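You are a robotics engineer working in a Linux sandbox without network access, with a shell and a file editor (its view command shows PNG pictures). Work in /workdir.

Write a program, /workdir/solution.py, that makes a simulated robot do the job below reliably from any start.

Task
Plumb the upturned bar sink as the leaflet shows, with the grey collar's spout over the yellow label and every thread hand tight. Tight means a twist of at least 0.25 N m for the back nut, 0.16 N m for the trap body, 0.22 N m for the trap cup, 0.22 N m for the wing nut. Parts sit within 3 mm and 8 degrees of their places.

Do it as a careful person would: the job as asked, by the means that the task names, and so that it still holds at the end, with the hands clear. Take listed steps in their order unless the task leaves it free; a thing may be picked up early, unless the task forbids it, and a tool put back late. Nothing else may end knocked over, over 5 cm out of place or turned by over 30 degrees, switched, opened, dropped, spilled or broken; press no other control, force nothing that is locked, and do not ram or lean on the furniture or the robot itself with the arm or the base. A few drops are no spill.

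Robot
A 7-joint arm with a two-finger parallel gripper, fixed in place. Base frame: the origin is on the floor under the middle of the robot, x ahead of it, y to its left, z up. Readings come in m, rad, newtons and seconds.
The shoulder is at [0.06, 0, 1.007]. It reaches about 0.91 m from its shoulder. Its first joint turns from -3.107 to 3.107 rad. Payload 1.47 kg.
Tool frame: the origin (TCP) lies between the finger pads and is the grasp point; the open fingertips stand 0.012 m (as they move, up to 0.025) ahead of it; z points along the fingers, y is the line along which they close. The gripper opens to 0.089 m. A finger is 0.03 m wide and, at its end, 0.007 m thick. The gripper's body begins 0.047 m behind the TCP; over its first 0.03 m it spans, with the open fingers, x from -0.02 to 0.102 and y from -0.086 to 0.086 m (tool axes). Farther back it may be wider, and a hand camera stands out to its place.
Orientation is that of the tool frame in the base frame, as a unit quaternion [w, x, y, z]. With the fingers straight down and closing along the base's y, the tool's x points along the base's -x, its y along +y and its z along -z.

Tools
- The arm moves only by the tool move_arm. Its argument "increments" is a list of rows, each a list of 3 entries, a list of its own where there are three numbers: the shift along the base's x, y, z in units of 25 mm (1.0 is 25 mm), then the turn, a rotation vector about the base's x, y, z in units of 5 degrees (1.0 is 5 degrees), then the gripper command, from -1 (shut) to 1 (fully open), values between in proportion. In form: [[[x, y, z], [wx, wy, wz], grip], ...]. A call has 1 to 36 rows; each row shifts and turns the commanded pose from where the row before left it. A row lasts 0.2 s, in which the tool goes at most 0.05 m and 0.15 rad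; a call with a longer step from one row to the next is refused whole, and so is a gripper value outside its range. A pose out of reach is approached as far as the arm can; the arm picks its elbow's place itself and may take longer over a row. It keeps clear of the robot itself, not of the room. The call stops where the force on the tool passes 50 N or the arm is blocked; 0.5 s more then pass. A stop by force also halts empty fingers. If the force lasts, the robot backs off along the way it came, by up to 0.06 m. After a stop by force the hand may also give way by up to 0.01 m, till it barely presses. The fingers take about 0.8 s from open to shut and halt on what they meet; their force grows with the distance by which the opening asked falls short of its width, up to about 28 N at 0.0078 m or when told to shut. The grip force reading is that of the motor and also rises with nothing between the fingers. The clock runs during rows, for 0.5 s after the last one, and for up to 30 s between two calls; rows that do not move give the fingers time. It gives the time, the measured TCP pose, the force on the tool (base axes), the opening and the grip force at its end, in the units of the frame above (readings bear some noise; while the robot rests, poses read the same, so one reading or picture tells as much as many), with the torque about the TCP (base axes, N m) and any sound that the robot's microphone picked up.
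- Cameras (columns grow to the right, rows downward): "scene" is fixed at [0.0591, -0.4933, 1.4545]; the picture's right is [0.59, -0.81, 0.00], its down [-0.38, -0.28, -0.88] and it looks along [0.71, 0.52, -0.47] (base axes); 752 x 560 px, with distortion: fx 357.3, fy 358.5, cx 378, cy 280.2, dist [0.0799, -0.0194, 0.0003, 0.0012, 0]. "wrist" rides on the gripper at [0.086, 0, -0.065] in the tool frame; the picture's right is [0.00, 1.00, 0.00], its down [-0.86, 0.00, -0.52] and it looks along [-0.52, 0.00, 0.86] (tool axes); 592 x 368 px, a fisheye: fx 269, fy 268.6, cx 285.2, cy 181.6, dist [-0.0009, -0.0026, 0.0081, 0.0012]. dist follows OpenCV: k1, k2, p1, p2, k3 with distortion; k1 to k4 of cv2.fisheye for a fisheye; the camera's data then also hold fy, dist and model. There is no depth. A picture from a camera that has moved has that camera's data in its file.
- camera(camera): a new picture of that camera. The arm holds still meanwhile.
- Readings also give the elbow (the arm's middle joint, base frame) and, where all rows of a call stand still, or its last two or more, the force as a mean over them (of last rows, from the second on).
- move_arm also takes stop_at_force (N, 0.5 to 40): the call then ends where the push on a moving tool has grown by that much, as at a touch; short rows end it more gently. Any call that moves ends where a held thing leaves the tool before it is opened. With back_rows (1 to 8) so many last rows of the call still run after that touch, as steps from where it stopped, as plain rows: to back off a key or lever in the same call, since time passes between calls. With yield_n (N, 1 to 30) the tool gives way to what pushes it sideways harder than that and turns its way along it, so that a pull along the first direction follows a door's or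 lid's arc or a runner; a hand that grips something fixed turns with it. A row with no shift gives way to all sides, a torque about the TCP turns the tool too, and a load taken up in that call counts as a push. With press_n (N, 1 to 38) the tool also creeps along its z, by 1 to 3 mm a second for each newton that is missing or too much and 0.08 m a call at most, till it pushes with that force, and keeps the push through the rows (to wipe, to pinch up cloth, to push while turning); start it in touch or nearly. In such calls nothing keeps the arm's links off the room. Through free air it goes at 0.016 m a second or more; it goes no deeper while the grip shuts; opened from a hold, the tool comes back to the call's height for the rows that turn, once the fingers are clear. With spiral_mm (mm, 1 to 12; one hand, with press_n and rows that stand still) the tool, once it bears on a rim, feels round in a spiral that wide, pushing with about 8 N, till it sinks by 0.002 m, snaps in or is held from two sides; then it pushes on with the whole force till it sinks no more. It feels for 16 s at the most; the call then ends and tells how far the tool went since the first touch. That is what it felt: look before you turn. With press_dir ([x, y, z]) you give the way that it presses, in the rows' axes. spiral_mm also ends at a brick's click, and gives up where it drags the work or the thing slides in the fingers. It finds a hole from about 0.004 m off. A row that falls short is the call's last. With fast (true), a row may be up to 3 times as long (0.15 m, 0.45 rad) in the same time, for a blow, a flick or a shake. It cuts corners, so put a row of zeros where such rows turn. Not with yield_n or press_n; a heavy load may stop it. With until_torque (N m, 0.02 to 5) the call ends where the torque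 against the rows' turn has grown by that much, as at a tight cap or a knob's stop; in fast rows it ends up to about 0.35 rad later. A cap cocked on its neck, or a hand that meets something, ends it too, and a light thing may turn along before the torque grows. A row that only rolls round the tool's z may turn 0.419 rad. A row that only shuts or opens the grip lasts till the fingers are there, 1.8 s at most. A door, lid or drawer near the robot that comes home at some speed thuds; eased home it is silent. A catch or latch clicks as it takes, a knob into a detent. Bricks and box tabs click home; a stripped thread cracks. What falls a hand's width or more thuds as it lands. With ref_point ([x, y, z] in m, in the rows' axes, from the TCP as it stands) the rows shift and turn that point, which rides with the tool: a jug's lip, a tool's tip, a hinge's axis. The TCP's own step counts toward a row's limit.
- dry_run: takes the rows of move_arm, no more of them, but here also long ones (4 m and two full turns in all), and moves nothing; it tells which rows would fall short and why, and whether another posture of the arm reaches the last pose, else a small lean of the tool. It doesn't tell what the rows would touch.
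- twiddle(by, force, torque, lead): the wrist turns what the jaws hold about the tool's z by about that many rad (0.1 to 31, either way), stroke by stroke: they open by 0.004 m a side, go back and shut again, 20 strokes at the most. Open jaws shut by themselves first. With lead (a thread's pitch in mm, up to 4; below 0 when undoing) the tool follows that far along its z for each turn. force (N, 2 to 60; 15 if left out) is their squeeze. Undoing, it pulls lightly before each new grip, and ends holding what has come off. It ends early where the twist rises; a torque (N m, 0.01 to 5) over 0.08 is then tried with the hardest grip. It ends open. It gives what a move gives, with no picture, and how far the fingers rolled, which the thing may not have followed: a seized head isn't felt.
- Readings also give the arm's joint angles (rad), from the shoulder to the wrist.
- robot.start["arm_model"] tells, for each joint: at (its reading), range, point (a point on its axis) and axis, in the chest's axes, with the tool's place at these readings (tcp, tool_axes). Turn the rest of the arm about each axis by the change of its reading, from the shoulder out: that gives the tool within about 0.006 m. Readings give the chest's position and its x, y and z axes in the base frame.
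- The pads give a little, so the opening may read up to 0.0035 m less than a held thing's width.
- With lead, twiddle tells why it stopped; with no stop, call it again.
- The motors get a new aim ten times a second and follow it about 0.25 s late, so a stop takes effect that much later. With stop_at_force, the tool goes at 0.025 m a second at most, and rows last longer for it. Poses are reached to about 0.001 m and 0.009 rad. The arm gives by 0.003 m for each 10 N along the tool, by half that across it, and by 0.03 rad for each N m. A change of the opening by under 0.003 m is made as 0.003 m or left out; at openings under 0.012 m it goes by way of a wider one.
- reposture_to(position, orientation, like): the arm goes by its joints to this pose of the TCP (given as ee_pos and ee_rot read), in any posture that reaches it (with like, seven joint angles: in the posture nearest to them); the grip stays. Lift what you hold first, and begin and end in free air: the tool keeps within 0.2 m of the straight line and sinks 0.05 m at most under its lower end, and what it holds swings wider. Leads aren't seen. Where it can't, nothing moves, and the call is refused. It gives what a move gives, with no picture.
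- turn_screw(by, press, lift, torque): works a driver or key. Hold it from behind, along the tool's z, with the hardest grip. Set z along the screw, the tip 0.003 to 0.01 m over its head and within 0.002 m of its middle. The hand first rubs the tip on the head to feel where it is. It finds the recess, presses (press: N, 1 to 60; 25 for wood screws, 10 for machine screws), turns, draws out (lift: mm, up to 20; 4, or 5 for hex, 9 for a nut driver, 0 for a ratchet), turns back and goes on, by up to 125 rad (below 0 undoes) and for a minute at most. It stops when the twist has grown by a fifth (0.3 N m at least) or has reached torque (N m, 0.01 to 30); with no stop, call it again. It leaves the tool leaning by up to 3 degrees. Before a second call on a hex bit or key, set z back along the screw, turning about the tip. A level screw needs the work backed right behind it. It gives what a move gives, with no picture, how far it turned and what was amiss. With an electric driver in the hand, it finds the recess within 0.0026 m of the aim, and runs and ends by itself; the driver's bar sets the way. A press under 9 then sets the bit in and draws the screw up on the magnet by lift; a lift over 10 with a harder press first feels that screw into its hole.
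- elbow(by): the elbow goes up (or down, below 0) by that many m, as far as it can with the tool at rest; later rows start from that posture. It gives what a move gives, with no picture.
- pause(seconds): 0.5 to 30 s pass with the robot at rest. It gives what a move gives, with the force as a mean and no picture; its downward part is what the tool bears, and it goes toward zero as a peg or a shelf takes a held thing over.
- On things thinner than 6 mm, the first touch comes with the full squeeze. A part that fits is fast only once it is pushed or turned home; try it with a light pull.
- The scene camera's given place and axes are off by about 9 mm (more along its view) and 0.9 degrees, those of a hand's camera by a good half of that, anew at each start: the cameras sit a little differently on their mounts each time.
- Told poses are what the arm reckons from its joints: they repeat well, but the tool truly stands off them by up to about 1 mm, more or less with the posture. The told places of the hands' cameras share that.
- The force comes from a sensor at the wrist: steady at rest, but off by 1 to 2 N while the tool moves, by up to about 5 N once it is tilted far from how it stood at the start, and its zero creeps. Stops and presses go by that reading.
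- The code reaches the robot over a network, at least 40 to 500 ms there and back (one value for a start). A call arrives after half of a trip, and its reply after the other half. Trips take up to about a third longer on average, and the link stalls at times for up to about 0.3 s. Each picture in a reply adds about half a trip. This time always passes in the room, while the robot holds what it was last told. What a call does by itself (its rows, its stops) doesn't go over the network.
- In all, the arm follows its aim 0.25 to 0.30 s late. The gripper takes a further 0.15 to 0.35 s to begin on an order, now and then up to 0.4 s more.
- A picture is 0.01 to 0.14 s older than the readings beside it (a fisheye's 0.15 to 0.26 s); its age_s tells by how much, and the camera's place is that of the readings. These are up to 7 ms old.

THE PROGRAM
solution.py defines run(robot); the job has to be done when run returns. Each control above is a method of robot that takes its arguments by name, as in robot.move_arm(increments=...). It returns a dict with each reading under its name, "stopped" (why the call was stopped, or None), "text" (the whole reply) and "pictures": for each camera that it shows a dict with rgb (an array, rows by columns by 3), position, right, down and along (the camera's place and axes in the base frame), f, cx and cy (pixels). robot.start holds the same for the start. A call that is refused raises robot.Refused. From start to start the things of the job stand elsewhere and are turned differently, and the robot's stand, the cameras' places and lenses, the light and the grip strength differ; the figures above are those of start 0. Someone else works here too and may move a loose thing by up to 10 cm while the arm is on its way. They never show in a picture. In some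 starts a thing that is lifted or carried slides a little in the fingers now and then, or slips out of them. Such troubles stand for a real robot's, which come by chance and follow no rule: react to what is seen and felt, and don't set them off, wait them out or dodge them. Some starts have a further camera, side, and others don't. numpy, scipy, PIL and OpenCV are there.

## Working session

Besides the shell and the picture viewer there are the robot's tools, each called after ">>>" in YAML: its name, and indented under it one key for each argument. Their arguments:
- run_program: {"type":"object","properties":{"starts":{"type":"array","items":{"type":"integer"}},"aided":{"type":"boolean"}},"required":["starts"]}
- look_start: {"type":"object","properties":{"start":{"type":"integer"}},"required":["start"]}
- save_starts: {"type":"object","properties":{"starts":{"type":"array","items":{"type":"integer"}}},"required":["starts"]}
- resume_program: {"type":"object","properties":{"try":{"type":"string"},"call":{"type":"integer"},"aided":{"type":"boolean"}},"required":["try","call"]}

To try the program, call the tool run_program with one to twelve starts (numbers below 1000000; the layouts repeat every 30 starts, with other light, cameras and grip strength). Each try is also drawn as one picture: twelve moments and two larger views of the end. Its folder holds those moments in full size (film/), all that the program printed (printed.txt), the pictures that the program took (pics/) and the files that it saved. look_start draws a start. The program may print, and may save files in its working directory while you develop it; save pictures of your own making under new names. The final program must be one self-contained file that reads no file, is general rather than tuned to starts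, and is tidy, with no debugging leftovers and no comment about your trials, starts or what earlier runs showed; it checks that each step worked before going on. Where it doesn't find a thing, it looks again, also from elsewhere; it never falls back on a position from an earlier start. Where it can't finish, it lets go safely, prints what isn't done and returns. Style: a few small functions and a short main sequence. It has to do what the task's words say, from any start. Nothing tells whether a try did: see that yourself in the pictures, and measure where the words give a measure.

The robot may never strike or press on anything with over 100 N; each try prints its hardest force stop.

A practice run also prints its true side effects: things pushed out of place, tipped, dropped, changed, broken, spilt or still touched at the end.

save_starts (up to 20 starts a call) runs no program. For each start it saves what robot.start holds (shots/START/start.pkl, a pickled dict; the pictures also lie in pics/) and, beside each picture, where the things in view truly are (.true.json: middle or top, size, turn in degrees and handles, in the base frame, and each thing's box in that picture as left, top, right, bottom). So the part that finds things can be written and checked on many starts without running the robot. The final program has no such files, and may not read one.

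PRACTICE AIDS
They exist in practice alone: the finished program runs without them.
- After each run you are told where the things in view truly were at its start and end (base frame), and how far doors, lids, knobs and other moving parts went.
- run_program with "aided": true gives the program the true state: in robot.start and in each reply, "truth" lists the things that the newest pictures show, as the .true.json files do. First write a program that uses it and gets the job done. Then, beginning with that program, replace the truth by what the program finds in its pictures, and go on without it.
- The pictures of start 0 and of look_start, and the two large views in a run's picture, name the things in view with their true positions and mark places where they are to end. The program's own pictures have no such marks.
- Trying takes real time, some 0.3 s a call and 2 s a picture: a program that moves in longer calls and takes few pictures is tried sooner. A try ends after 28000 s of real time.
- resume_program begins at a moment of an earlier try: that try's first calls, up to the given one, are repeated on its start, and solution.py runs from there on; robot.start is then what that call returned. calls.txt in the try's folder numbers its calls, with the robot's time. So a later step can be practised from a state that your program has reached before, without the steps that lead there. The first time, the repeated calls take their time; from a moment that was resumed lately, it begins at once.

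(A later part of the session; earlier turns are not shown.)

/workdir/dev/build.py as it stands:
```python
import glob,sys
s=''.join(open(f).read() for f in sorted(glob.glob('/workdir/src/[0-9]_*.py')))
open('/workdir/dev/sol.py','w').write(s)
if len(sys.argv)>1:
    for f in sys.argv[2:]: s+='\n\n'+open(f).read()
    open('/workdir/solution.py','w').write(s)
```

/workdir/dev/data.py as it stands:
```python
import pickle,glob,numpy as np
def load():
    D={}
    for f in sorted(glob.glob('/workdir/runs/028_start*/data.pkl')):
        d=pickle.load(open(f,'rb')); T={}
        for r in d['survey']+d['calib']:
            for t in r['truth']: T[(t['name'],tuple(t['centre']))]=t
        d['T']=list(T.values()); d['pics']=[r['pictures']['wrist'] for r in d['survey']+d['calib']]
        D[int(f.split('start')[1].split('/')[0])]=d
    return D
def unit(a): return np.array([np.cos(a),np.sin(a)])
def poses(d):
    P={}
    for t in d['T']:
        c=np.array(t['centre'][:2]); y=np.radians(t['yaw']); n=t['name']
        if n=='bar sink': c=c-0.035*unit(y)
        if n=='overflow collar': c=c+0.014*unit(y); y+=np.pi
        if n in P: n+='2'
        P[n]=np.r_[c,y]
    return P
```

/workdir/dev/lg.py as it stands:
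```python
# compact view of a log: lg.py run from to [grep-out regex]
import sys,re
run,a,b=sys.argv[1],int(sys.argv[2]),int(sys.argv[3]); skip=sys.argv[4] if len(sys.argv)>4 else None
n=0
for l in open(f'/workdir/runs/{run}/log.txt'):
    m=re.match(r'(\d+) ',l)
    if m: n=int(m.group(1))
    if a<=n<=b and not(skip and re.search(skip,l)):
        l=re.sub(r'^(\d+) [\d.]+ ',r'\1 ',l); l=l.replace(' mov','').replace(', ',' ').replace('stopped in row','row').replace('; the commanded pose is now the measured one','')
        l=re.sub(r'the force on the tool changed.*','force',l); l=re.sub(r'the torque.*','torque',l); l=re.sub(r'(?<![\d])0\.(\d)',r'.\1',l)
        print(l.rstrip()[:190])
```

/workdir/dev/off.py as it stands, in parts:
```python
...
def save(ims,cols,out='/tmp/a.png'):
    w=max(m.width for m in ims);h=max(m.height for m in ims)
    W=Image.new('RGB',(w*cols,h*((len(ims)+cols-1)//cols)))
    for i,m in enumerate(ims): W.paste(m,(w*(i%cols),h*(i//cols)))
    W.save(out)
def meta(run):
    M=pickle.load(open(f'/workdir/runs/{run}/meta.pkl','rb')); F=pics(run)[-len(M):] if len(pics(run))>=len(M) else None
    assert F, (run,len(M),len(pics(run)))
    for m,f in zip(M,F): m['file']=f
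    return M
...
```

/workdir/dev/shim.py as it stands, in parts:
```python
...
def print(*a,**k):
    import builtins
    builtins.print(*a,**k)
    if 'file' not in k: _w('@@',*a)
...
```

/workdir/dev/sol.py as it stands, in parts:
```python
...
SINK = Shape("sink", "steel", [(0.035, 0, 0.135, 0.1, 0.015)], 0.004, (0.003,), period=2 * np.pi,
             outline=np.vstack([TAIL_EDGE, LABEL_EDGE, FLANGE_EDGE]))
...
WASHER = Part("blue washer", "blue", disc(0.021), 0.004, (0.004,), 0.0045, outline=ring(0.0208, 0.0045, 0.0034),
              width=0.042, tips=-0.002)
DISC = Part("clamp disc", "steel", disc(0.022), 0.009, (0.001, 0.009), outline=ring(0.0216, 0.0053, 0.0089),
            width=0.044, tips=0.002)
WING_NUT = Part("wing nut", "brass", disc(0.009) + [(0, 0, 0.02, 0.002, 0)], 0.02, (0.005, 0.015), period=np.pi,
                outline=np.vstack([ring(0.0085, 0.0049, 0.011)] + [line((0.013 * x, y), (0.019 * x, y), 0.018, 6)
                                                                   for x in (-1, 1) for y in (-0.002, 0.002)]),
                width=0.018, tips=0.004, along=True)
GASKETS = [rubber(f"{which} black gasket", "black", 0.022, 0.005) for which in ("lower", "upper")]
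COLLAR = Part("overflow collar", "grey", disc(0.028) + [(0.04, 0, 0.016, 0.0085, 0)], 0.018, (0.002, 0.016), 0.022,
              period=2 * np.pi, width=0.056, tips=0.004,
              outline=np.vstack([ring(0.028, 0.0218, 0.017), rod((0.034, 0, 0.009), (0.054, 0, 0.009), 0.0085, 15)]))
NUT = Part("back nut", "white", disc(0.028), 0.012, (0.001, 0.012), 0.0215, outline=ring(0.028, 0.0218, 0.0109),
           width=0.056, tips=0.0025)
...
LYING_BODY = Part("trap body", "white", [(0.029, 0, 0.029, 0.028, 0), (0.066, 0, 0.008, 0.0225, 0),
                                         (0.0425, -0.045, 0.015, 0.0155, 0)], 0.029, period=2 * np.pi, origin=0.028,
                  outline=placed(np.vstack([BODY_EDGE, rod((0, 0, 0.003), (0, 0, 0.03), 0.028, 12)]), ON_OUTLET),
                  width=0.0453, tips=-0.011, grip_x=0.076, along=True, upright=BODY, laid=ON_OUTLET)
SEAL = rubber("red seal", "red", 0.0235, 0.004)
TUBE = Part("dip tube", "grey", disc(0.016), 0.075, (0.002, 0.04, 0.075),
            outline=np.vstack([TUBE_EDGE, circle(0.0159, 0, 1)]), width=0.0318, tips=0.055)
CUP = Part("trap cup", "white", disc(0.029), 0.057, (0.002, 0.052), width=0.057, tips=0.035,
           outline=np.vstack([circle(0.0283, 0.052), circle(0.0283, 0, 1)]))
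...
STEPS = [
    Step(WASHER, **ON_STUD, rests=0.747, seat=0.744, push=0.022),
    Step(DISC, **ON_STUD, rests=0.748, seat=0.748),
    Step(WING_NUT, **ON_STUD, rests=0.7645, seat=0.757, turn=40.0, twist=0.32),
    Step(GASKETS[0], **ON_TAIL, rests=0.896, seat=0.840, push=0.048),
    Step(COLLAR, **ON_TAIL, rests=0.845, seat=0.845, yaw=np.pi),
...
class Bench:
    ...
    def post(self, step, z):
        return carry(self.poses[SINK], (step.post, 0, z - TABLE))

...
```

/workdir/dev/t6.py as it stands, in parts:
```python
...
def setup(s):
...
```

View /workdir/start0/pics/000_scene.png

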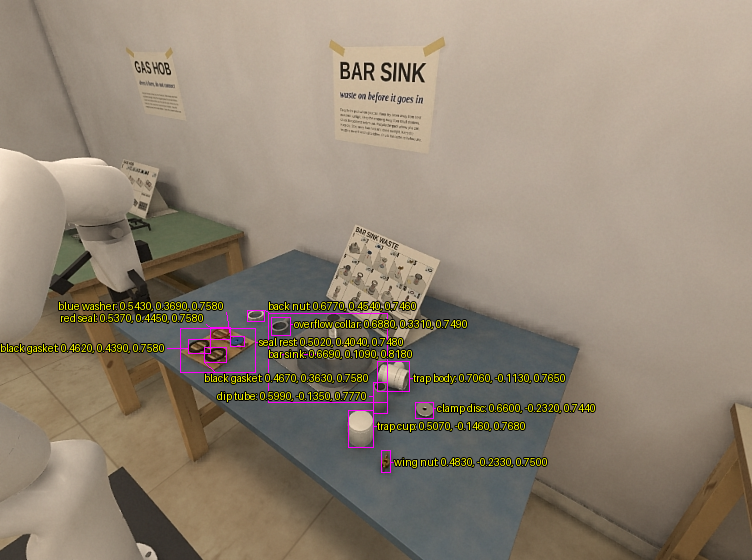

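```bash
cd /workdir; cat dev/leaf.py | head -40; ls /tmp/*.png | head -30; python3 - <<'E'
from PIL import Image
import glob
fs=sorted(glob.glob('runs/005_start1/pics/0*_wrist.png'))[1:]
ims=[Image.open(f).resize((296,184)) for f in fs]
W=Image.new('RGB',(296*4,184*4))
for i,m in enumerate(ims): W.paste(m,(296*(i%4),184*(i//4)))
W.save('/tmp/a.png'); print(fs)
E
```

```text
from cam import *
import glob
fs=sorted(glob.glob('../runs/005_start1/pics/*wrist.png'))[1:]
ims=[Image.open(f) for f in fs]
W=Image.new('RGB',(592*3,368*5))
for i,m in enumerate(ims): W.paste(m,(592*(i%3),368*(i//3)))
W.save('/tmp/a.png')
/tmp/a.png
/tmp/b.png
['runs/005_start1/pics/004_wrist.png', 'runs/005_start1/pics/006_wrist.png', 'runs/005_start1/pics/009_wrist.png', 'runs/005_start1/pics/011_wrist.png', 'runs/005_start1/pics/013_wrist.png', 'runs/005_start1/pics/016_wrist.png', 'runs/005_start1/pics/018_wrist.png', 'runs/005_start1/pics/020_wrist.png', 'runs/005_start1/pics/023_wrist.png', 'runs/005_start1/pics/025_wrist.png', 'runs/005_start1/pics/027_wrist.png', 'runs/005_start1/pics/029_wrist.png', 'runs/005_start1/pics/032_wrist.png', 'runs/005_start1/pics/034_wrist.png']
```

View /tmp/a.png

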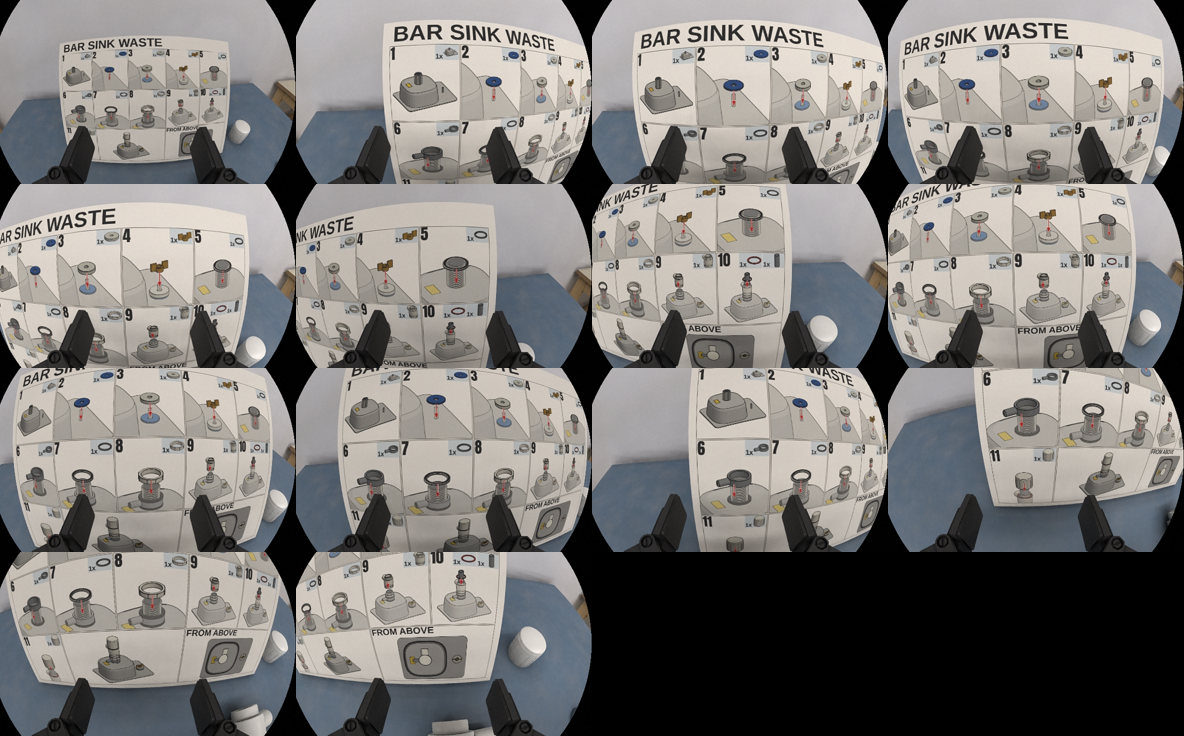

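```bash
cd /workdir; python3 - <<'E'
from PIL import Image
a=Image.open('runs/005_start1/pics/034_wrist.png').crop((0,0,420,300)).resize((1260,900),Image.LANCZOS)
a.save('/tmp/a.png')
E
```

```text
(no output)
```

View /tmp/a.png

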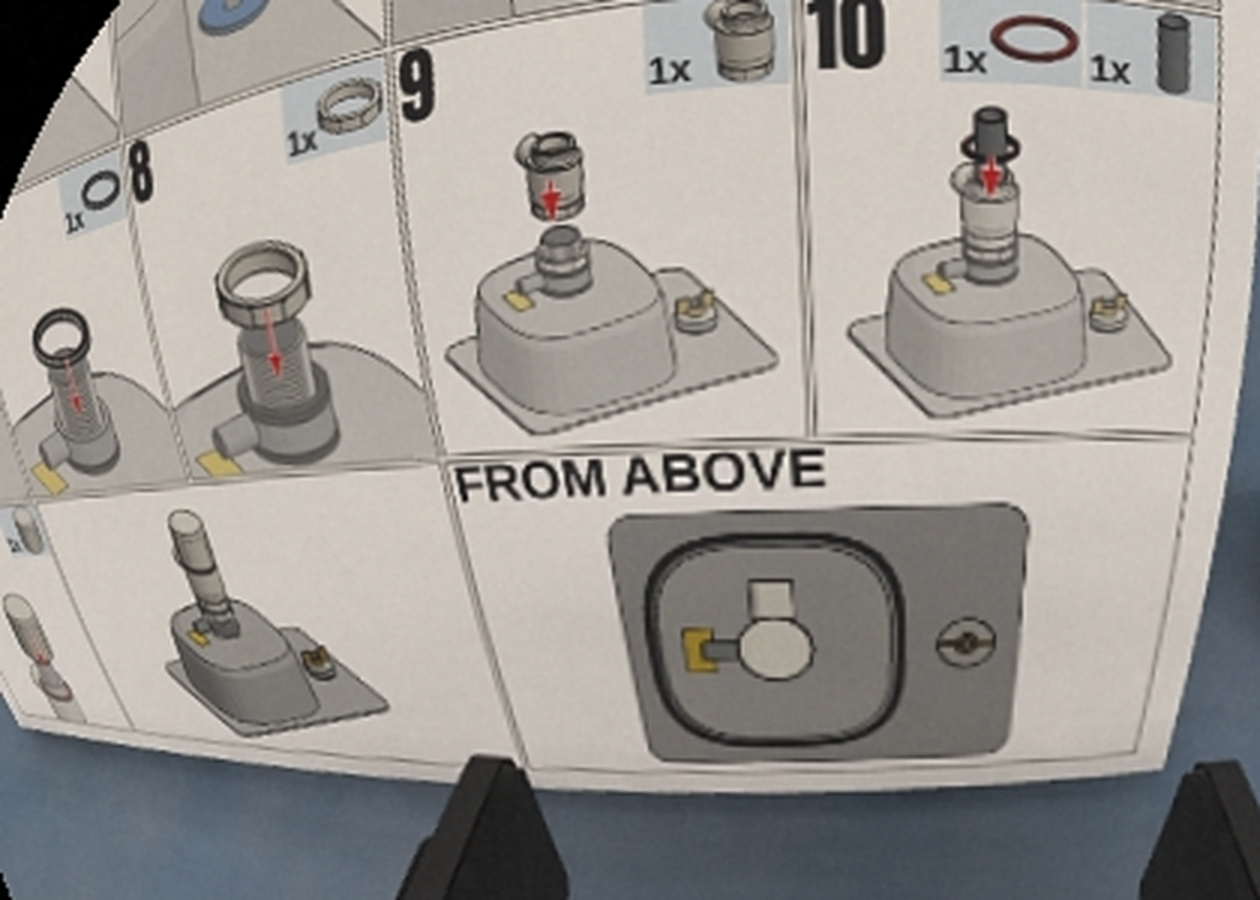

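```bash
cd /workdir; grep -h "fitted trap body" runs/03*/log.txt runs/02[89]*/log.txt; grep -h "stroke trap body" runs/034*/log.txt; grep -h "plan trap body" runs/034*/log.txt; python3 - <<'E'
import json
d=json.load(open('/workdir/start0/pics/000_scene.json')); print(d.keys())
E
ls start0 start0/pics
```

```text
@@ t=1080.2 n=572 fitted trap body  bar sink [0.477, 0.195, 0.818] -90.0 0 | trap body [0.461, 0.23, 0.92] 92.0 0
## fitted trap body  bar sink [0.477, 0.195, 0.818] -90.0 0 | trap body [0.461, 0.23, 0.92] 92.0 0
## fitted trap body  bar sink [0.668, 0.108, 0.818] 85.0 0 | trap body [0.681, 0.074, 0.92] -89.0 0 t=1060.6 n=562
## fitted trap body  bar sink [0.472, 0.238, 0.818] -92.0 0 | trap body [0.457, 0.271, 0.92] 96.0 0 t=909.3 n=609
## fitted trap body  bar sink [0.556, 0.157, 0.818] -90.0 0 | trap body [0.549, 0.206, 0.92] 28.0 0 t=988.9 n=529
## stroke trap body turned=6.81 twist=0.04
## stroke trap body turned=12.32 twist=0.03
## stroke trap body turned=17.82 twist=0.18
## stroke trap body turned=17.92 twist=0.26
## stroke trap body turned=6.99 twist=0.03
## stroke trap body turned=12.79 twist=0.04
## stroke trap body turned=18.53 twist=0.16
## stroke trap body turned=18.67 twist=0.27
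## stroke trap body turned=6.98 twist=0.05
## stroke trap body turned=12.69 twist=0.04
## stroke trap body turned=18.37 twist=0.01
## stroke trap body turned=19.74 twist=0.26
## plan trap body share=0.43 shift=[ 0.04  0.67 -0.  ] at [0.6173 0.0624 0.9408] yaw 85.3 ERR [ 1.3  0.  -0.2] 0.3 tilt 0
## plan trap body share=0.49 shift=[-0.01  0.22  0.  ] at [0.5196 0.2862 0.9413] yaw -91.5 ERR [-1.4  0.7  0.3] 0.5 tilt 0
## plan trap body share=0.59 shift=[-0.47  0.09 -0.  ] at [0.6088 0.2001 0.9405] yaw -89.8 ERR [-1.2  0.1 -0.5] 0.2 tilt 0
dict_keys(['position', 'right', 'down', 'along', 'f', 'cx', 'cy', 'fy', 'dist', 'model', 'age_s'])
start0:
pics

start0/pics:
000_scene.json
000_scene.png
000_wrist.json
000_wrist.png
```

```bash
cd /workdir; for d in runs/028* runs/029* runs/032* runs/034*; do echo "== $d $(grep -c fitted $d/log.txt) fitted, $(tail -n 30 $d/log.txt | grep -E '^[0-9]+ [0-9.]+ ' | tail -1 | cut -d' ' -f1,2)"; grep -h "^@@" $d/log.txt | grep -v "fitted\|t=" | cut -c1-170 | head -12; done 2>/dev/null | tail -n 90
```

```text
== runs/028_start37  fitted, 
== runs/028_start38  fitted, 
== runs/028_start41  fitted, 
== runs/028_start45  fitted, 
== runs/028_start47  fitted, 
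== runs/028_start51  fitted, 
== runs/028_start55  fitted, 
== runs/028_start58  fitted, 
== runs/028_start59  fitted, 
== runs/029_start60 0 fitted, 80 111.9
@@ Stopped: the hand did not get through (stopped in row 3: the held thing left the tool; the commanded pose is now the measured one). Not done: blue washer, clamp disc, 
== runs/029_start61 6 fitted, 250 408.6
@@ Stopped: the hand did not get through (stopped in row 2: the held thing left the tool; the commanded pose is now the measured one). Not done: lower black gasket, overf
== runs/029_start68 6 fitted, 237 361.6
@@ Stopped: the hand did not get through (stopped in row 4: the held thing left the tool; the commanded pose is now the measured one). Not done: lower black gasket, overf
== runs/029_start80 10 fitted, 379 647.1
@@ Stopped: the hand did not get through (stopped in row 3: the held thing left the tool; the commanded pose is now the measured one). Not done: upper black gasket, back 
== runs/032_start102 16 fitted, 607 1140.1
@@ clamp disc: the fingers did not close on it
@@ Stopped: it does not go down to its seat. Not done: red seal, dip tube, trap cup
== runs/032_start108 14 fitted, 589 839.2
@@ blue washer: it does not go down over its place
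@@ trap body: the hand did not get through (stopped in row 5: the arm was blocked; the commanded pose is now the measured one)
@@ trap body: the hand did not get through (stopped in row 5: the arm was blocked; the commanded pose is now the measured one)
@@ trap body: the hand did not get through (stopped in row 5: the arm was blocked; the commanded pose is now the measured one)
@@ trap body: the hand did not get through (stopped in row 4: the held thing left the tool; the commanded pose is now the measured one)
@@ Stopped: it could not be put on. Not done: trap body, red seal, dip tube, trap cup
== runs/032_start110 4 fitted, 237 314.4
@@ clamp disc: it does not go down over its place
@@ Stopped: the fingers do not go astride its wings. Not done: wing nut, lower black gasket, overflow collar, upper black gasket, back nut, trap body, red seal, dip tube,
== runs/032_start115 4 fitted, 225 384.1
@@ Stopped: the fingers do not go astride its wings. Not done: wing nut, lower black gasket, overflow collar, upper black gasket, back nut, trap body, red seal, dip tube,
== runs/032_start117 4 fitted, 196 369.4
@@ Stopped: the fingers do not go astride its wings. Not done: wing nut, lower black gasket, overflow collar, upper black gasket, back nut, trap body, red seal, dip tube,
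== runs/032_start90 4 fitted, 255 392.1
@@ clamp disc: the hand did not get through (stopped in row 2: the held thing left the tool; the commanded pose is now the measured one)
@@ Stopped: the fingers do not go astride its wings. Not done: wing nut, lower black gasket, overflow collar, upper black gasket, back nut, trap body, red seal, dip tube,
== runs/032_start91 14 fitted, 584 844.2
@@ trap body: it is not where it was seen
@@ trap body: the hand finds no room to take it
@@ trap body: it is not where it was seen
@@ trap body: the hand finds no room to take it
@@ Stopped: it could not be put on. Not done: trap body, red seal, dip tube, trap cup
== runs/032_start94 14 fitted, 641 1048.8
@@ back nut: the hand did not get through (stopped in row 2: the held thing left the tool; the commanded pose is now the measured one)
@@ trap body: it is not where it was seen
@@ trap body: the hand finds no room to take it
@@ trap body: it is not where it was seen
@@ trap body: the hand finds no room to take it
@@ Stopped: it could not be put on. Not done: trap body, red seal, dip tube, trap cup
== runs/034_start120 8 fitted, 692 1272.3
@@ red seal: it slipped out of the fingers
@@ red seal: it is not in sight
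@@ red seal: it slipped out of the fingers
@@ red seal: the fingers did not close on it
@@ Stopped: it could not be put on. Not done: red seal, dip tube, trap cup
== runs/034_start121 8 fitted, 696 1012.4
@@ clamp disc: it is not where it was seen
@@ trap body: a move was refused (it found no way there; nothing moved)
@@ trap body: a move was refused (it found no way there; nothing moved)
@@ trap body: a move was refused (it found no way there; nothing moved)
@@ red seal: it slipped out of the fingers
@@ red seal: it slipped out of the fingers
== runs/034_start124 7 fitted, 569 783.4
@@ trap body: the hand did not get through (stopped in row 5: the held thing left the tool; the commanded pose is now the measured one)
@@ trap body: the hand finds no room to take it
@@ trap body: the hand finds no room to take it
@@ trap body: the hand finds no room to take it
@@ Stopped: it could not be put on. Not done: trap body, red seal, dip tube, trap cup
== runs/034_start132 7 fitted, 619 847.9
@@ clamp disc: the hand did not get through (stopped in row 5: the held thing left the tool; the commanded pose is now the measured one)
@@ lower black gasket: it is not where it was seen
@@ trap body: it is not where it was seen
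@@ trap body: it is not where it was seen
@@ trap body: it is not where it was seen
@@ trap body: the hand finds no room to take it
@@ Stopped: it could not be put on. Not done: trap body, red seal, dip tube, trap cup
== runs/034_start138 8 fitted, 678 1217.0
@@ red seal: it slipped out of the fingers
@@ red seal: it slipped out of the fingers
@@ red seal: the fingers did not close on it
@@ red seal: the fingers did not close on it
@@ Stopped: it could not be put on. Not done: red seal, dip tube, trap cup
== runs/034_start145 5 fitted, 463 716.6
@@ overflow collar: it slipped out of the fingers
@@ upper black gasket: the hand did not get through (stopped in row 2: the held thing left the tool; the commanded pose is now the measured one)
@@ upper black gasket: it slipped out of the fingers
@@ upper black gasket: it slipped out of the fingers
@@ upper black gasket: it slipped out of the fingers
@@ Stopped: it could not be put on. Not done: upper black gasket, back nut, trap body, red seal, dip tube, trap cup
```

```bash
cd /workdir; grep -h "## push" runs/034*/log.txt | tr '\n' ';' | sed 's/## push //g; s/ black gasket//g'; echo; python3 dev/lg.py 034_start120 225 275 | cut -c1-170
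```

```text
blue washer over=-0.04;lower over=-0.13;upper over=-0.33;blue washer over=-0.27;lower over=-0.52;upper over=-0.4;blue washer over=-0.37;lower over=51.87;lower over=-0.79;upper over=-0.99;blue washer over=-0.28;lower over=-0.77;upper over=31.0;upper over=26.41;upper over=-0.67;blue washer over=-1.44;lower over=-1.44;upper over=28.26;upper over=-1.76;blue washer over=-0.33;lower over=-0.42;
225 tighten>stroke>roll [.6779 .2193 .7965] y-1.33 t0 j1.37 F[.3 -.4 .5] T.26 o.0104 g9.5 STOP row 8: torque
226 tighten>stroke>roll [.6779 .2191 .7964] y-1.37 t0 j1.41 F[.2 -.7 .7] T.0 o.0122 g.1
227 tighten>stroke>roll [.678 .219 .7967] y-1.40 t0 j1.43 F[.2 -.5 .4] T.02 o.013 g.5
228 tighten>stroke>roll [.678 .219 .7967] y-1.43 t0 j1.46 F[-.2 -.5 .4] T.09 o.0137 g2.4
229 tighten>stroke>roll [.678 .219 .7967] y-1.45 t0 j1.49 F[.2 -.7 .6] T.0 o.0133 g.1
230 tighten>stroke>roll [.678 .2191 .7967] y-1.48 t0 j1.51 F[-.1 -.8 .1] T.0 o.0133 g.1
231 tighten>stroke>roll [.6781 .2191 .797] y-1.52 t0 j1.54 F[.0 -.5 .3] T.0 o.0169 g.1
232 tighten>stroke>roll [.6779 .2193 .7969] y-1.55 t0 j1.58 F[-.1 -.3 .5] T.1 o.0144 g2.8 STOP row 3: torque
233 tighten>stroke>roll [.6779 .2194 .7968] y-1.58 t0 j1.61 F[.2 -.6 .5] T.01 o.0122 g.1 STOP row 3: the held thing left the tool
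234 tighten>stroke>roll [.6779 .2193 .7967] y-1.61 t0 j1.64 F[.2 -.2 .4] T.0 o.0122 g.1
235 tighten>stroke>roll [.6779 .2194 .7967] y-1.64 t0 j1.66 F[.0 -.4 .6] T.0 o.0122 g.1
236 tighten>stroke>roll [.6779 .2195 .7969] y-1.68 t0 j1.70 F[-.4 -.7 .8] T.01 o.0122 g.1
237 tighten>stroke>roll [.6779 .2194 .7969] y-1.70 t0 j1.72 F[-.1 -.7 .6] T.05 o.0133 g2.6
238 tighten>stroke>roll [.6778 .2197 .7969] y-1.72 t0 j1.74 F[.2 -.7 .1] T.52 o.014 g16.8
## stroke wing nut turned=35.12 twist=.52
239 tighten>roll [.6777 .22 .7965] y-1.43 t0 j1.48 F[.0 -.3 .4] T.01 o.0133 g.0
240 note camera
## fitted wing nut  bar sink [.669 .109 .818] 85.0 0 | wing nut [.678 .219 .767] 99.0 0 t=437.6 n=240
241 pick_up>pick_up>hover>travel [.6771 .2193 .8654] y-1.44 t0 j1.51 F[-.6 -.5 -.3] T.01 o.0133 g.2
242 pick_up>pick_up>hover>travel [.6791 .22 .8688] y-1.43 t0 j1.50 F[.2 -.2 .6] T.0 o.0133 g.1
243 pick_up>pick_up>hover>travel [.6773 .2183 .9355] y-1.44 t0 j1.55 F[.2 -.6 -.1] T.0 o.0133 g.1
244 pick_up>pick_up>hover>travel [.6777 .2198 .937] y-1.43 t1 j1.54 F[.0 -.3 .7] T.01 o.0133 g.0
245 pick_up>pick_up>hover>travel [.6782 .2199 .9617] y-1.43 t1 j1.55 F[.0 -.5 .4] T.0 o.0133 g.0
246 pick_up>pick_up>hover>travel [.5881 .188 .9616] y-1.43 t1 j1.54 F[.0 -.5 .5] T.01 o.0133 g.0
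247 pick_up>pick_up>hover>travel rep [.468 .3664 .9616] y1.67 t0 j-.94 F[.2 -.3 .6] T.01 o.0133 g.0
248 pick_up>pick_up>hover>travel [.468 .3665 .8304] y1.67 t0 j-.93 F[.0 -.6 .4] T.01 o.0677 g.1
249 pick_up>pick_up>hover>travel [.4679 .3661 .8299] y1.67 t0 j-.93 F[.1 -.7 .5] T.01 o.0677 g.1
250 pick_up>pick_up>hover camera
## locate lower black gasket score=.71 share=.63 at [.4673 .364  .756 ] yaw .0 ERR [.3 1.  .5] 86.0 tilt 0
251 pick_up>pick_up [.4676 .3642 .7974] y1.67 t0 j-.93 F[.1 -.6 .6] T.0 o.0677 g.1
252 pick_up>pick_up>feel [.4673 .3643 .7769] y1.67 t0 j-.93 F[-.1 -.5 .6] T.0 o.0677 g.1
253 pick_up>pick_up>grip [.4674 .3643 .7773] y1.67 t0 j-.93 F[.5 -.1 1.8] T.0 o.0389 g1.9
254 pick_up camera
## took lower black gasket  at [.4674 .364  .756 ] yaw -.0 ERR [-.6  1.   .5] 86.0 tilt 0
255 line_up>travel [.4667 .364 .9602] y1.67 t0 j-.93 F[.1 -.5 .2] T.0 o.0389 g2.8
256 line_up>travel rep [.6171 .0688 .9625] y.12 t0 j-.00 F[.1 -.4 .6] T.0 o.0389 g2.3
257 line_up>travel [.617 .069 .9625] y.13 t0 j-.01 F[.1 -.4 .7] T.0 o.0389 g2.8
258 line_up camera
## track sink share=1.0 at [.6663 .0747 .74  ] yaw 85.4 ERR [.3 .5 0. ] .4 tilt 0
## hold lower black gasket  at [.6168 .069  .9412] yaw -88.4 ERR [ .8  1.  -.3] 85.6 tilt 0
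259 line_up [.6669 .0745 .9425] y.11 t0 j.00 F[-.1 -.6 1.0] T.0 o.0389 g2.6
260 line_up [.6664 .0746 .9242] y.12 t0 j.00 F[.2 -.4 .4] T.0 o.0389 g2.2
261 slip_over [.6668 .0747 .9189] y.12 t0 j.00 F[.3 -.3 2.1] T.0 o.0392 g2.7
262 slip_over [.6663 .0746 .9168] y.12 t0 j.00 F[.1 -.5 .5] T.0 o.0443 g1.5
263 slip_over [.6663 .0746 .916] y.12 t0 j.00 F[.1 -.4 .6] T.0 o.0508 g.1
264 slip_over [.6664 .0748 .9147] y.12 t0 j.00 F[.2 -.5 .8] T.01 o.058 g8.9
265 slip_over [.6664 .0748 .9148] y.12 t0 j.00 F[.0 -.5 .7] T.0 o.058 g.0
266 slip_over [.6664 .0746 .9129] y.12 t0 j.00 F[.0 -.5 .8] T.0 o.0641 g.2
267 let_go>grip [.6664 .0746 .9131] y.12 t0 j.00 F[-.1 -.5 .8] T.0 o.068 g.2
268 push_home [.6661 .0746 .9346] y.12 t0 j.00 F[.0 -.4 .6] T.0 o.068 g.0
269 push_home>roll [.6661 .0744 .9337] y1.70 t0 j-1.50 F[.0 -.7 .8] T-.01 o.068 g.0
270 push_home [.6666 .0744 .9346] y1.69 t0 j-1.49 F[.0 -.7 .6] T.0 o.0421 g.1
271 push_home>feel [.666 .0747 .9197] y1.69 t0 j-1.49 F[.1 -.7 .7] T.01 o.0421 g.0
272 push_home [.6662 .0745 .9241] y1.69 t0 j-1.49 F[.1 -.4 .3] T.0 o.0479 g.0
273 push_home>feel [.6673 .0751 .8679] y1.69 t0 j-1.48 F[-2.8 -.5 14.3] T.0 o.0493 g3.3
## push lower black gasket over=-.13
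274 push_home [.6661 .0747 .9347] y1.69 t0 j-1.49 F[-.1 -.6 .4] T.0 o.0605 g.1
275 note camera
## fitted lower black gasket  bar sink [.669 .109 .818] 85.0 0 | black gasket [.462 .439 .758] -86.0 0 | black gasket [.666 .074 .842] -175.0 0 t=500.3 n=275
```

```bash
cd /workdir; for d in runs/029* runs/032* runs/034*; do grep -n -B3 "left the tool" $d/log.txt | grep -v "stroke\|tighten\|push_home\|^--\|@@" | grep -B2 "left the tool" | grep -v "^--" | sed -E 's/^[0-9]+[-:]//; s/F\[.*\] T/T/; s/; the commanded.*//' | cut -c1-150 | sed "s|^|${d:5} |"; done | head -70
```

```text
032_start108 587 835.9 recover>set_aside>travel rep [0.5382, -0.1673, 1.0129] y0.00 t90 j2.44 T0.01 o0.0436 g23.3  stops so far: 2
032_start108 588 837.7 recover>set_aside>travel mov [0.5385, -0.1684, 0.8556] y2.43 t90 j2.75 T-0.02 o0.0436 g23.3 STOP stopped in row 5: the arm was blocked
032_start108 589 839.2 recover>set_aside>travel mov [0.5381, -0.1681, 1.0128] y0.00 t90 j2.44 T0.05 o0.0343 g0.0 STOP stopped in row 4: the held thing left the too
032_start90 103 pick_up camera
032_start90 ## took clamp disc  at [ 0.6612 -0.2324  0.74  ] yaw -0.0 ERR [ 0.2 -1.4 -0.5] 144.0 tilt 0
032_start90 104 149.2 line_up>travel mov [0.6614, -0.2319, 0.8367] y-0.77 t0 j0.39 T0.01 o0.0333 g0.0 STOP stopped in row 2: the held thing left the tool
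032_start94 70 99.2 lower mov press_n [0.5145, 0.0893, 0.7932] y-1.53 t0 j1.66 T0.0 o0.0419 g7.9 
032_start94 71 103.4 lower mov press_n spiral_mm [0.514, 0.0892, 0.7864] y-1.53 t0 j1.65 T0.0 o0.0416 g7.5 STOP stopped in row 3: it sank and bears again, or is h
032_start94 72 105.9 lower>feel mov [0.5138, 0.0893, 0.7707] y-1.53 t0 j1.64 T0.0 o0.0383 g0.3 STOP stopped in row 9: the held thing left the tool
032_start94 ## took back nut  at [0.5954 0.4947 0.74  ] yaw -0.0 ERR [ 1.4  0.7 -0. ] -178.0 tilt 0
032_start94 419 689.7 set_aside>travel mov [0.5939, 0.4936, 0.8346] y0.75 t5 j0.01 T-0.02 o0.0541 g23.9 
032_start94 420 691.1 set_aside>travel mov [0.5866, 0.4872, 0.9052] y0.75 t5 j0.01 T0.0 o0.0449 g0.0 STOP stopped in row 2: the held thing left the tool
034_start124 505 pick_up camera
034_start124 ## took trap body  at [0.4891 0.0031 0.768 ] yaw -93.3 ERR [-0.8  0.   3. ] -0.3 tilt 90
034_start124 506 710.2 set_aside>travel mov [0.4843, -0.0731, 0.9401] y-1.63 t0 j1.46 T0.0 o0.0346 g0.1 STOP stopped in row 5: the held thing left the tool
034_start132 84 pick_up camera
034_start132 ## took clamp disc  at [0.6497 0.1277 0.74  ] yaw -0.0 ERR [-0.3 -0.3 -0.5] 113.0 tilt 0
034_start132 85 106.2 line_up>travel mov [0.6493, 0.1282, 0.936] y0.21 t0 j0.01 T0.02 o0.0332 g0.1 STOP stopped in row 5: the held thing left the tool
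034_start132 317 447.3 pick_up>pick_up mov [0.4758, 0.4654, 0.7974] y1.67 t0 j-0.83 T0.0 o0.0683 g0.2 
034_start132 318 449.3 pick_up>pick_up>feel mov [0.4759, 0.4657, 0.7772] y1.67 t0 j-0.83 T0.01 o0.0683 g0.1 
034_start132 319 451.3 pick_up>pick_up>grip mov [0.4752, 0.4651, 0.7761] y1.67 t0 j-0.83 T0.01 o0.0389 g1.0 STOP stopped in row 3: the held thing left the tool
034_start145 275 441.1 set_aside>travel mov [0.5697, -0.2068, 0.7999] y-1.44 t10 j1.28 T0.03 o0.0542 g23.7 
034_start145 276 442.1 set_aside>travel mov [0.5695, -0.2065, 0.7997] y-1.44 t10 j1.29 T0.02 o0.0542 g24.4 
034_start145 277 443.5 set_aside>feel mov [0.5699, -0.2065, 0.7864] y-1.44 t10 j1.29 T0.02 o0.0448 g0.1 STOP stopped in row 5: the held thing left the tool
034_start145 344 pick_up camera
034_start145 ## took upper black gasket  at [0.5441 0.4075 0.756 ] yaw -0.0 ERR [ 0.1 -0.5  0.5] 70.0 tilt 0
034_start145 345 545.1 line_up>travel mov [0.5446, 0.4074, 0.8462] y1.87 t0 j-1.16 T0.01 o0.0388 g2.1 STOP stopped in row 2: the held thing left the tool
```

```bash
cd /workdir/dev; python3 build.py; python3 - <<'E'
from t6 import *
for s in range(30):
    b=setup(s)
    r=lambda p: round(float(norm(b.poses[p][:2,3]-(0.06,0))),3)
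    print(s,[r(p) for p in (WASHER,SEAL,*GASKETS)],'tail',r(SINK),'stud',round(float(norm(b.post(STEPS[0],0)[:2]-(0.06,0))),3),[r(p) for p in (DISC,WING_NUT,COLLAR,NUT,LYING_BODY,TUBE,CUP)])
E
cd ..; python3 - <<'E'
import sys; sys.path.insert(0,'/workdir/dev')
from off import *
M=meta('034_start120')
m=[m for m in M if m['n']==250][0]
Image.open(m['file']).resize((1184,736),Image.LANCZOS).save('/tmp/a.png')
E
```

```text
0 [0.608, 0.652, 0.595, 0.545] tail 0.61 stud 0.656 [0.643, 0.483, 0.696, 0.766, 0.655, 0.556, 0.47]
1 [0.619, 0.679, 0.637, 0.573] tail 0.495 stud 0.435 [0.556, 0.422, 0.798, 0.718, 0.583, 0.272, 0.722]
2 [0.523, 0.584, 0.545, 0.479] tail 0.443 stud 0.489 [0.369, 0.348, 0.722, 0.654, 0.496, 0.289, 0.464]
3 [0.556, 0.627, 0.605, 0.531] tail 0.5 stud 0.468 [0.671, 0.305, 0.739, 0.382, 0.668, 0.505, 0.444]
4 [0.592, 0.653, 0.614, 0.548] tail 0.506 stud 0.462 [0.633, 0.531, 0.717, 0.727, 0.429, 0.578, 0.333]
5 [0.559, 0.612, 0.562, 0.504] tail 0.45 stud 0.422 [0.599, 0.268, 0.648, 0.761, 0.444, 0.638, 0.319]
6 [0.619, 0.669, 0.617, 0.563] tail 0.56 stud 0.578 [0.588, 0.384, 0.745, 0.447, 0.439, 0.671, 0.627]
7 [0.543, 0.597, 0.549, 0.49] tail 0.486 stud 0.622 [0.293, 0.644, 0.743, 0.693, 0.463, 0.442, 0.579]
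8 [0.506, 0.536, 0.469, 0.435] tail 0.434 stud 0.289 [0.619, 0.555, 0.659, 0.794, 0.395, 0.659, 0.537]
9 [0.541, 0.588, 0.533, 0.481] tail 0.413 stud 0.553 [0.534, 0.411, 0.738, 0.602, 0.385, 0.62, 0.552]
10 [0.552, 0.613, 0.574, 0.507] tail 0.511 stud 0.382 [0.532, 0.604, 0.652, 0.783, 0.233, 0.551, 0.318]
11 [0.651, 0.697, 0.64, 0.589] tail 0.507 stud 0.48 [0.54, 0.483, 0.683, 0.757, 0.314, 0.62, 0.389]
12 [0.657, 0.705, 0.65, 0.598] tail 0.476 stud 0.426 [0.604, 0.491, 0.696, 0.666, 0.422, 0.56, 0.429]
13 [0.624, 0.681, 0.636, 0.574] tail 0.433 stud 0.564 [0.673, 0.323, 0.741, 0.725, 0.518, 0.517, 0.662]
14 [0.635, 0.693, 0.648, 0.586] tail 0.482 stud 0.427 [0.407, 0.615, 0.838, 0.721, 0.615, 0.508, 0.283]
15 [0.611, 0.656, 0.598, 0.548] tail 0.474 stud 0.447 [0.69, 0.657, 0.723, 0.796, 0.615, 0.625, 0.621]
16 [0.62, 0.68, 0.638, 0.574] tail 0.454 stud 0.455 [0.518, 0.623, 0.677, 0.802, 0.463, 0.694, 0.634]
17 [0.457, 0.505, 0.452, 0.397] tail 0.503 stud 0.362 [0.329, 0.391, 0.605, 0.734, 0.629, 0.527, 0.45]
18 [0.63, 0.677, 0.621, 0.57] tail 0.537 stud 0.503 [0.699, 0.714, 0.766, 0.859, 0.509, 0.783, 0.677]
19 [0.655, 0.713, 0.668, 0.606] tail 0.489 stud 0.629 [0.619, 0.705, 0.79, 0.759, 0.402, 0.416, 0.705]
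20 [0.644, 0.696, 0.645, 0.589] tail 0.515 stud 0.448 [0.473, 0.646, 0.791, 0.865, 0.432, 0.598, 0.685]
21 [0.607, 0.651, 0.594, 0.544] tail 0.538 stud 0.682 [0.464, 0.631, 0.835, 0.736, 0.514, 0.79, 0.649]
22 [0.703, 0.704, 0.628, 0.627] tail 0.605 stud 0.481 [0.674, 0.523, 0.777, 0.856, 0.59, 0.498, 0.46]
23 [0.541, 0.59, 0.537, 0.483] tail 0.474 stud 0.454 [0.579, 0.487, 0.697, 0.66, 0.648, 0.643, 0.41]
24 [0.538, 0.592, 0.544, 0.485] tail 0.463 stud 0.435 [0.635, 0.617, 0.716, 0.809, 0.556, 0.648, 0.566]
25 [0.705, 0.732, 0.663, 0.634] tail 0.566 stud 0.524 [0.482, 0.529, 0.754, 0.785, 0.698, 0.696, 0.44]
26 [0.662, 0.731, 0.704, 0.632] tail 0.513 stud 0.442 [0.377, 0.297, 0.811, 0.804, 0.455, 0.646, 0.473]Traceback (most recent call last):
  File "<stdin>", line 5, in <module>
  File "<stdin>", line 4, in <lambda>
KeyError: Part(name='blue washer', colour='blue', boxes=[(0, 0, 0, 0, 0.021)], height=0.004, levels=(0.004,), bore=0.0045, period=0.0, outline=array([[ 2.08000000e-02,  0.00000000e+00,  3.40000000e-03, ...,
         0.00000000e+00,  1.00000000e+00,  0.00000000e+00],
       [ 2.06860554e-02,  2.17419204e-03,  3.40000000e-03, ...,
         0.00000000e+00,  1.00000000e+00,  0.00000000e+00],
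       [ 2.03454701e-02,  4.32456317e-03,  3.40000000e-03, ...,
         0.00000000e+00,  1.00000000e+00,  0.00000000e+00],
       ...,
       [ 4.27975432e-03, -1.39057647e-03,  5.00000000e-04, ...,
         3.09016994e-01, -0.00000000e+00,  0.00000000e+00],
       [ 4.40166420e-03, -9.35602609e-04,  5.00000000e-04, ...,
         2.07911691e-01, -0.00000000e+00,  0.00000000e+00],
       [ 4.47534853e-03, -4.70378085e-04,  5.00000000e-04, ...,
         1.04528463e-01, -0.00000000e+00,  0.00000000e+00]],
      shape=(240, 10)), origin=0.0, width=0.042, tips=-0.002, grip_x=0.0, squeeze=0.011, soft=False, along=False, upright=None, laid=None)
```

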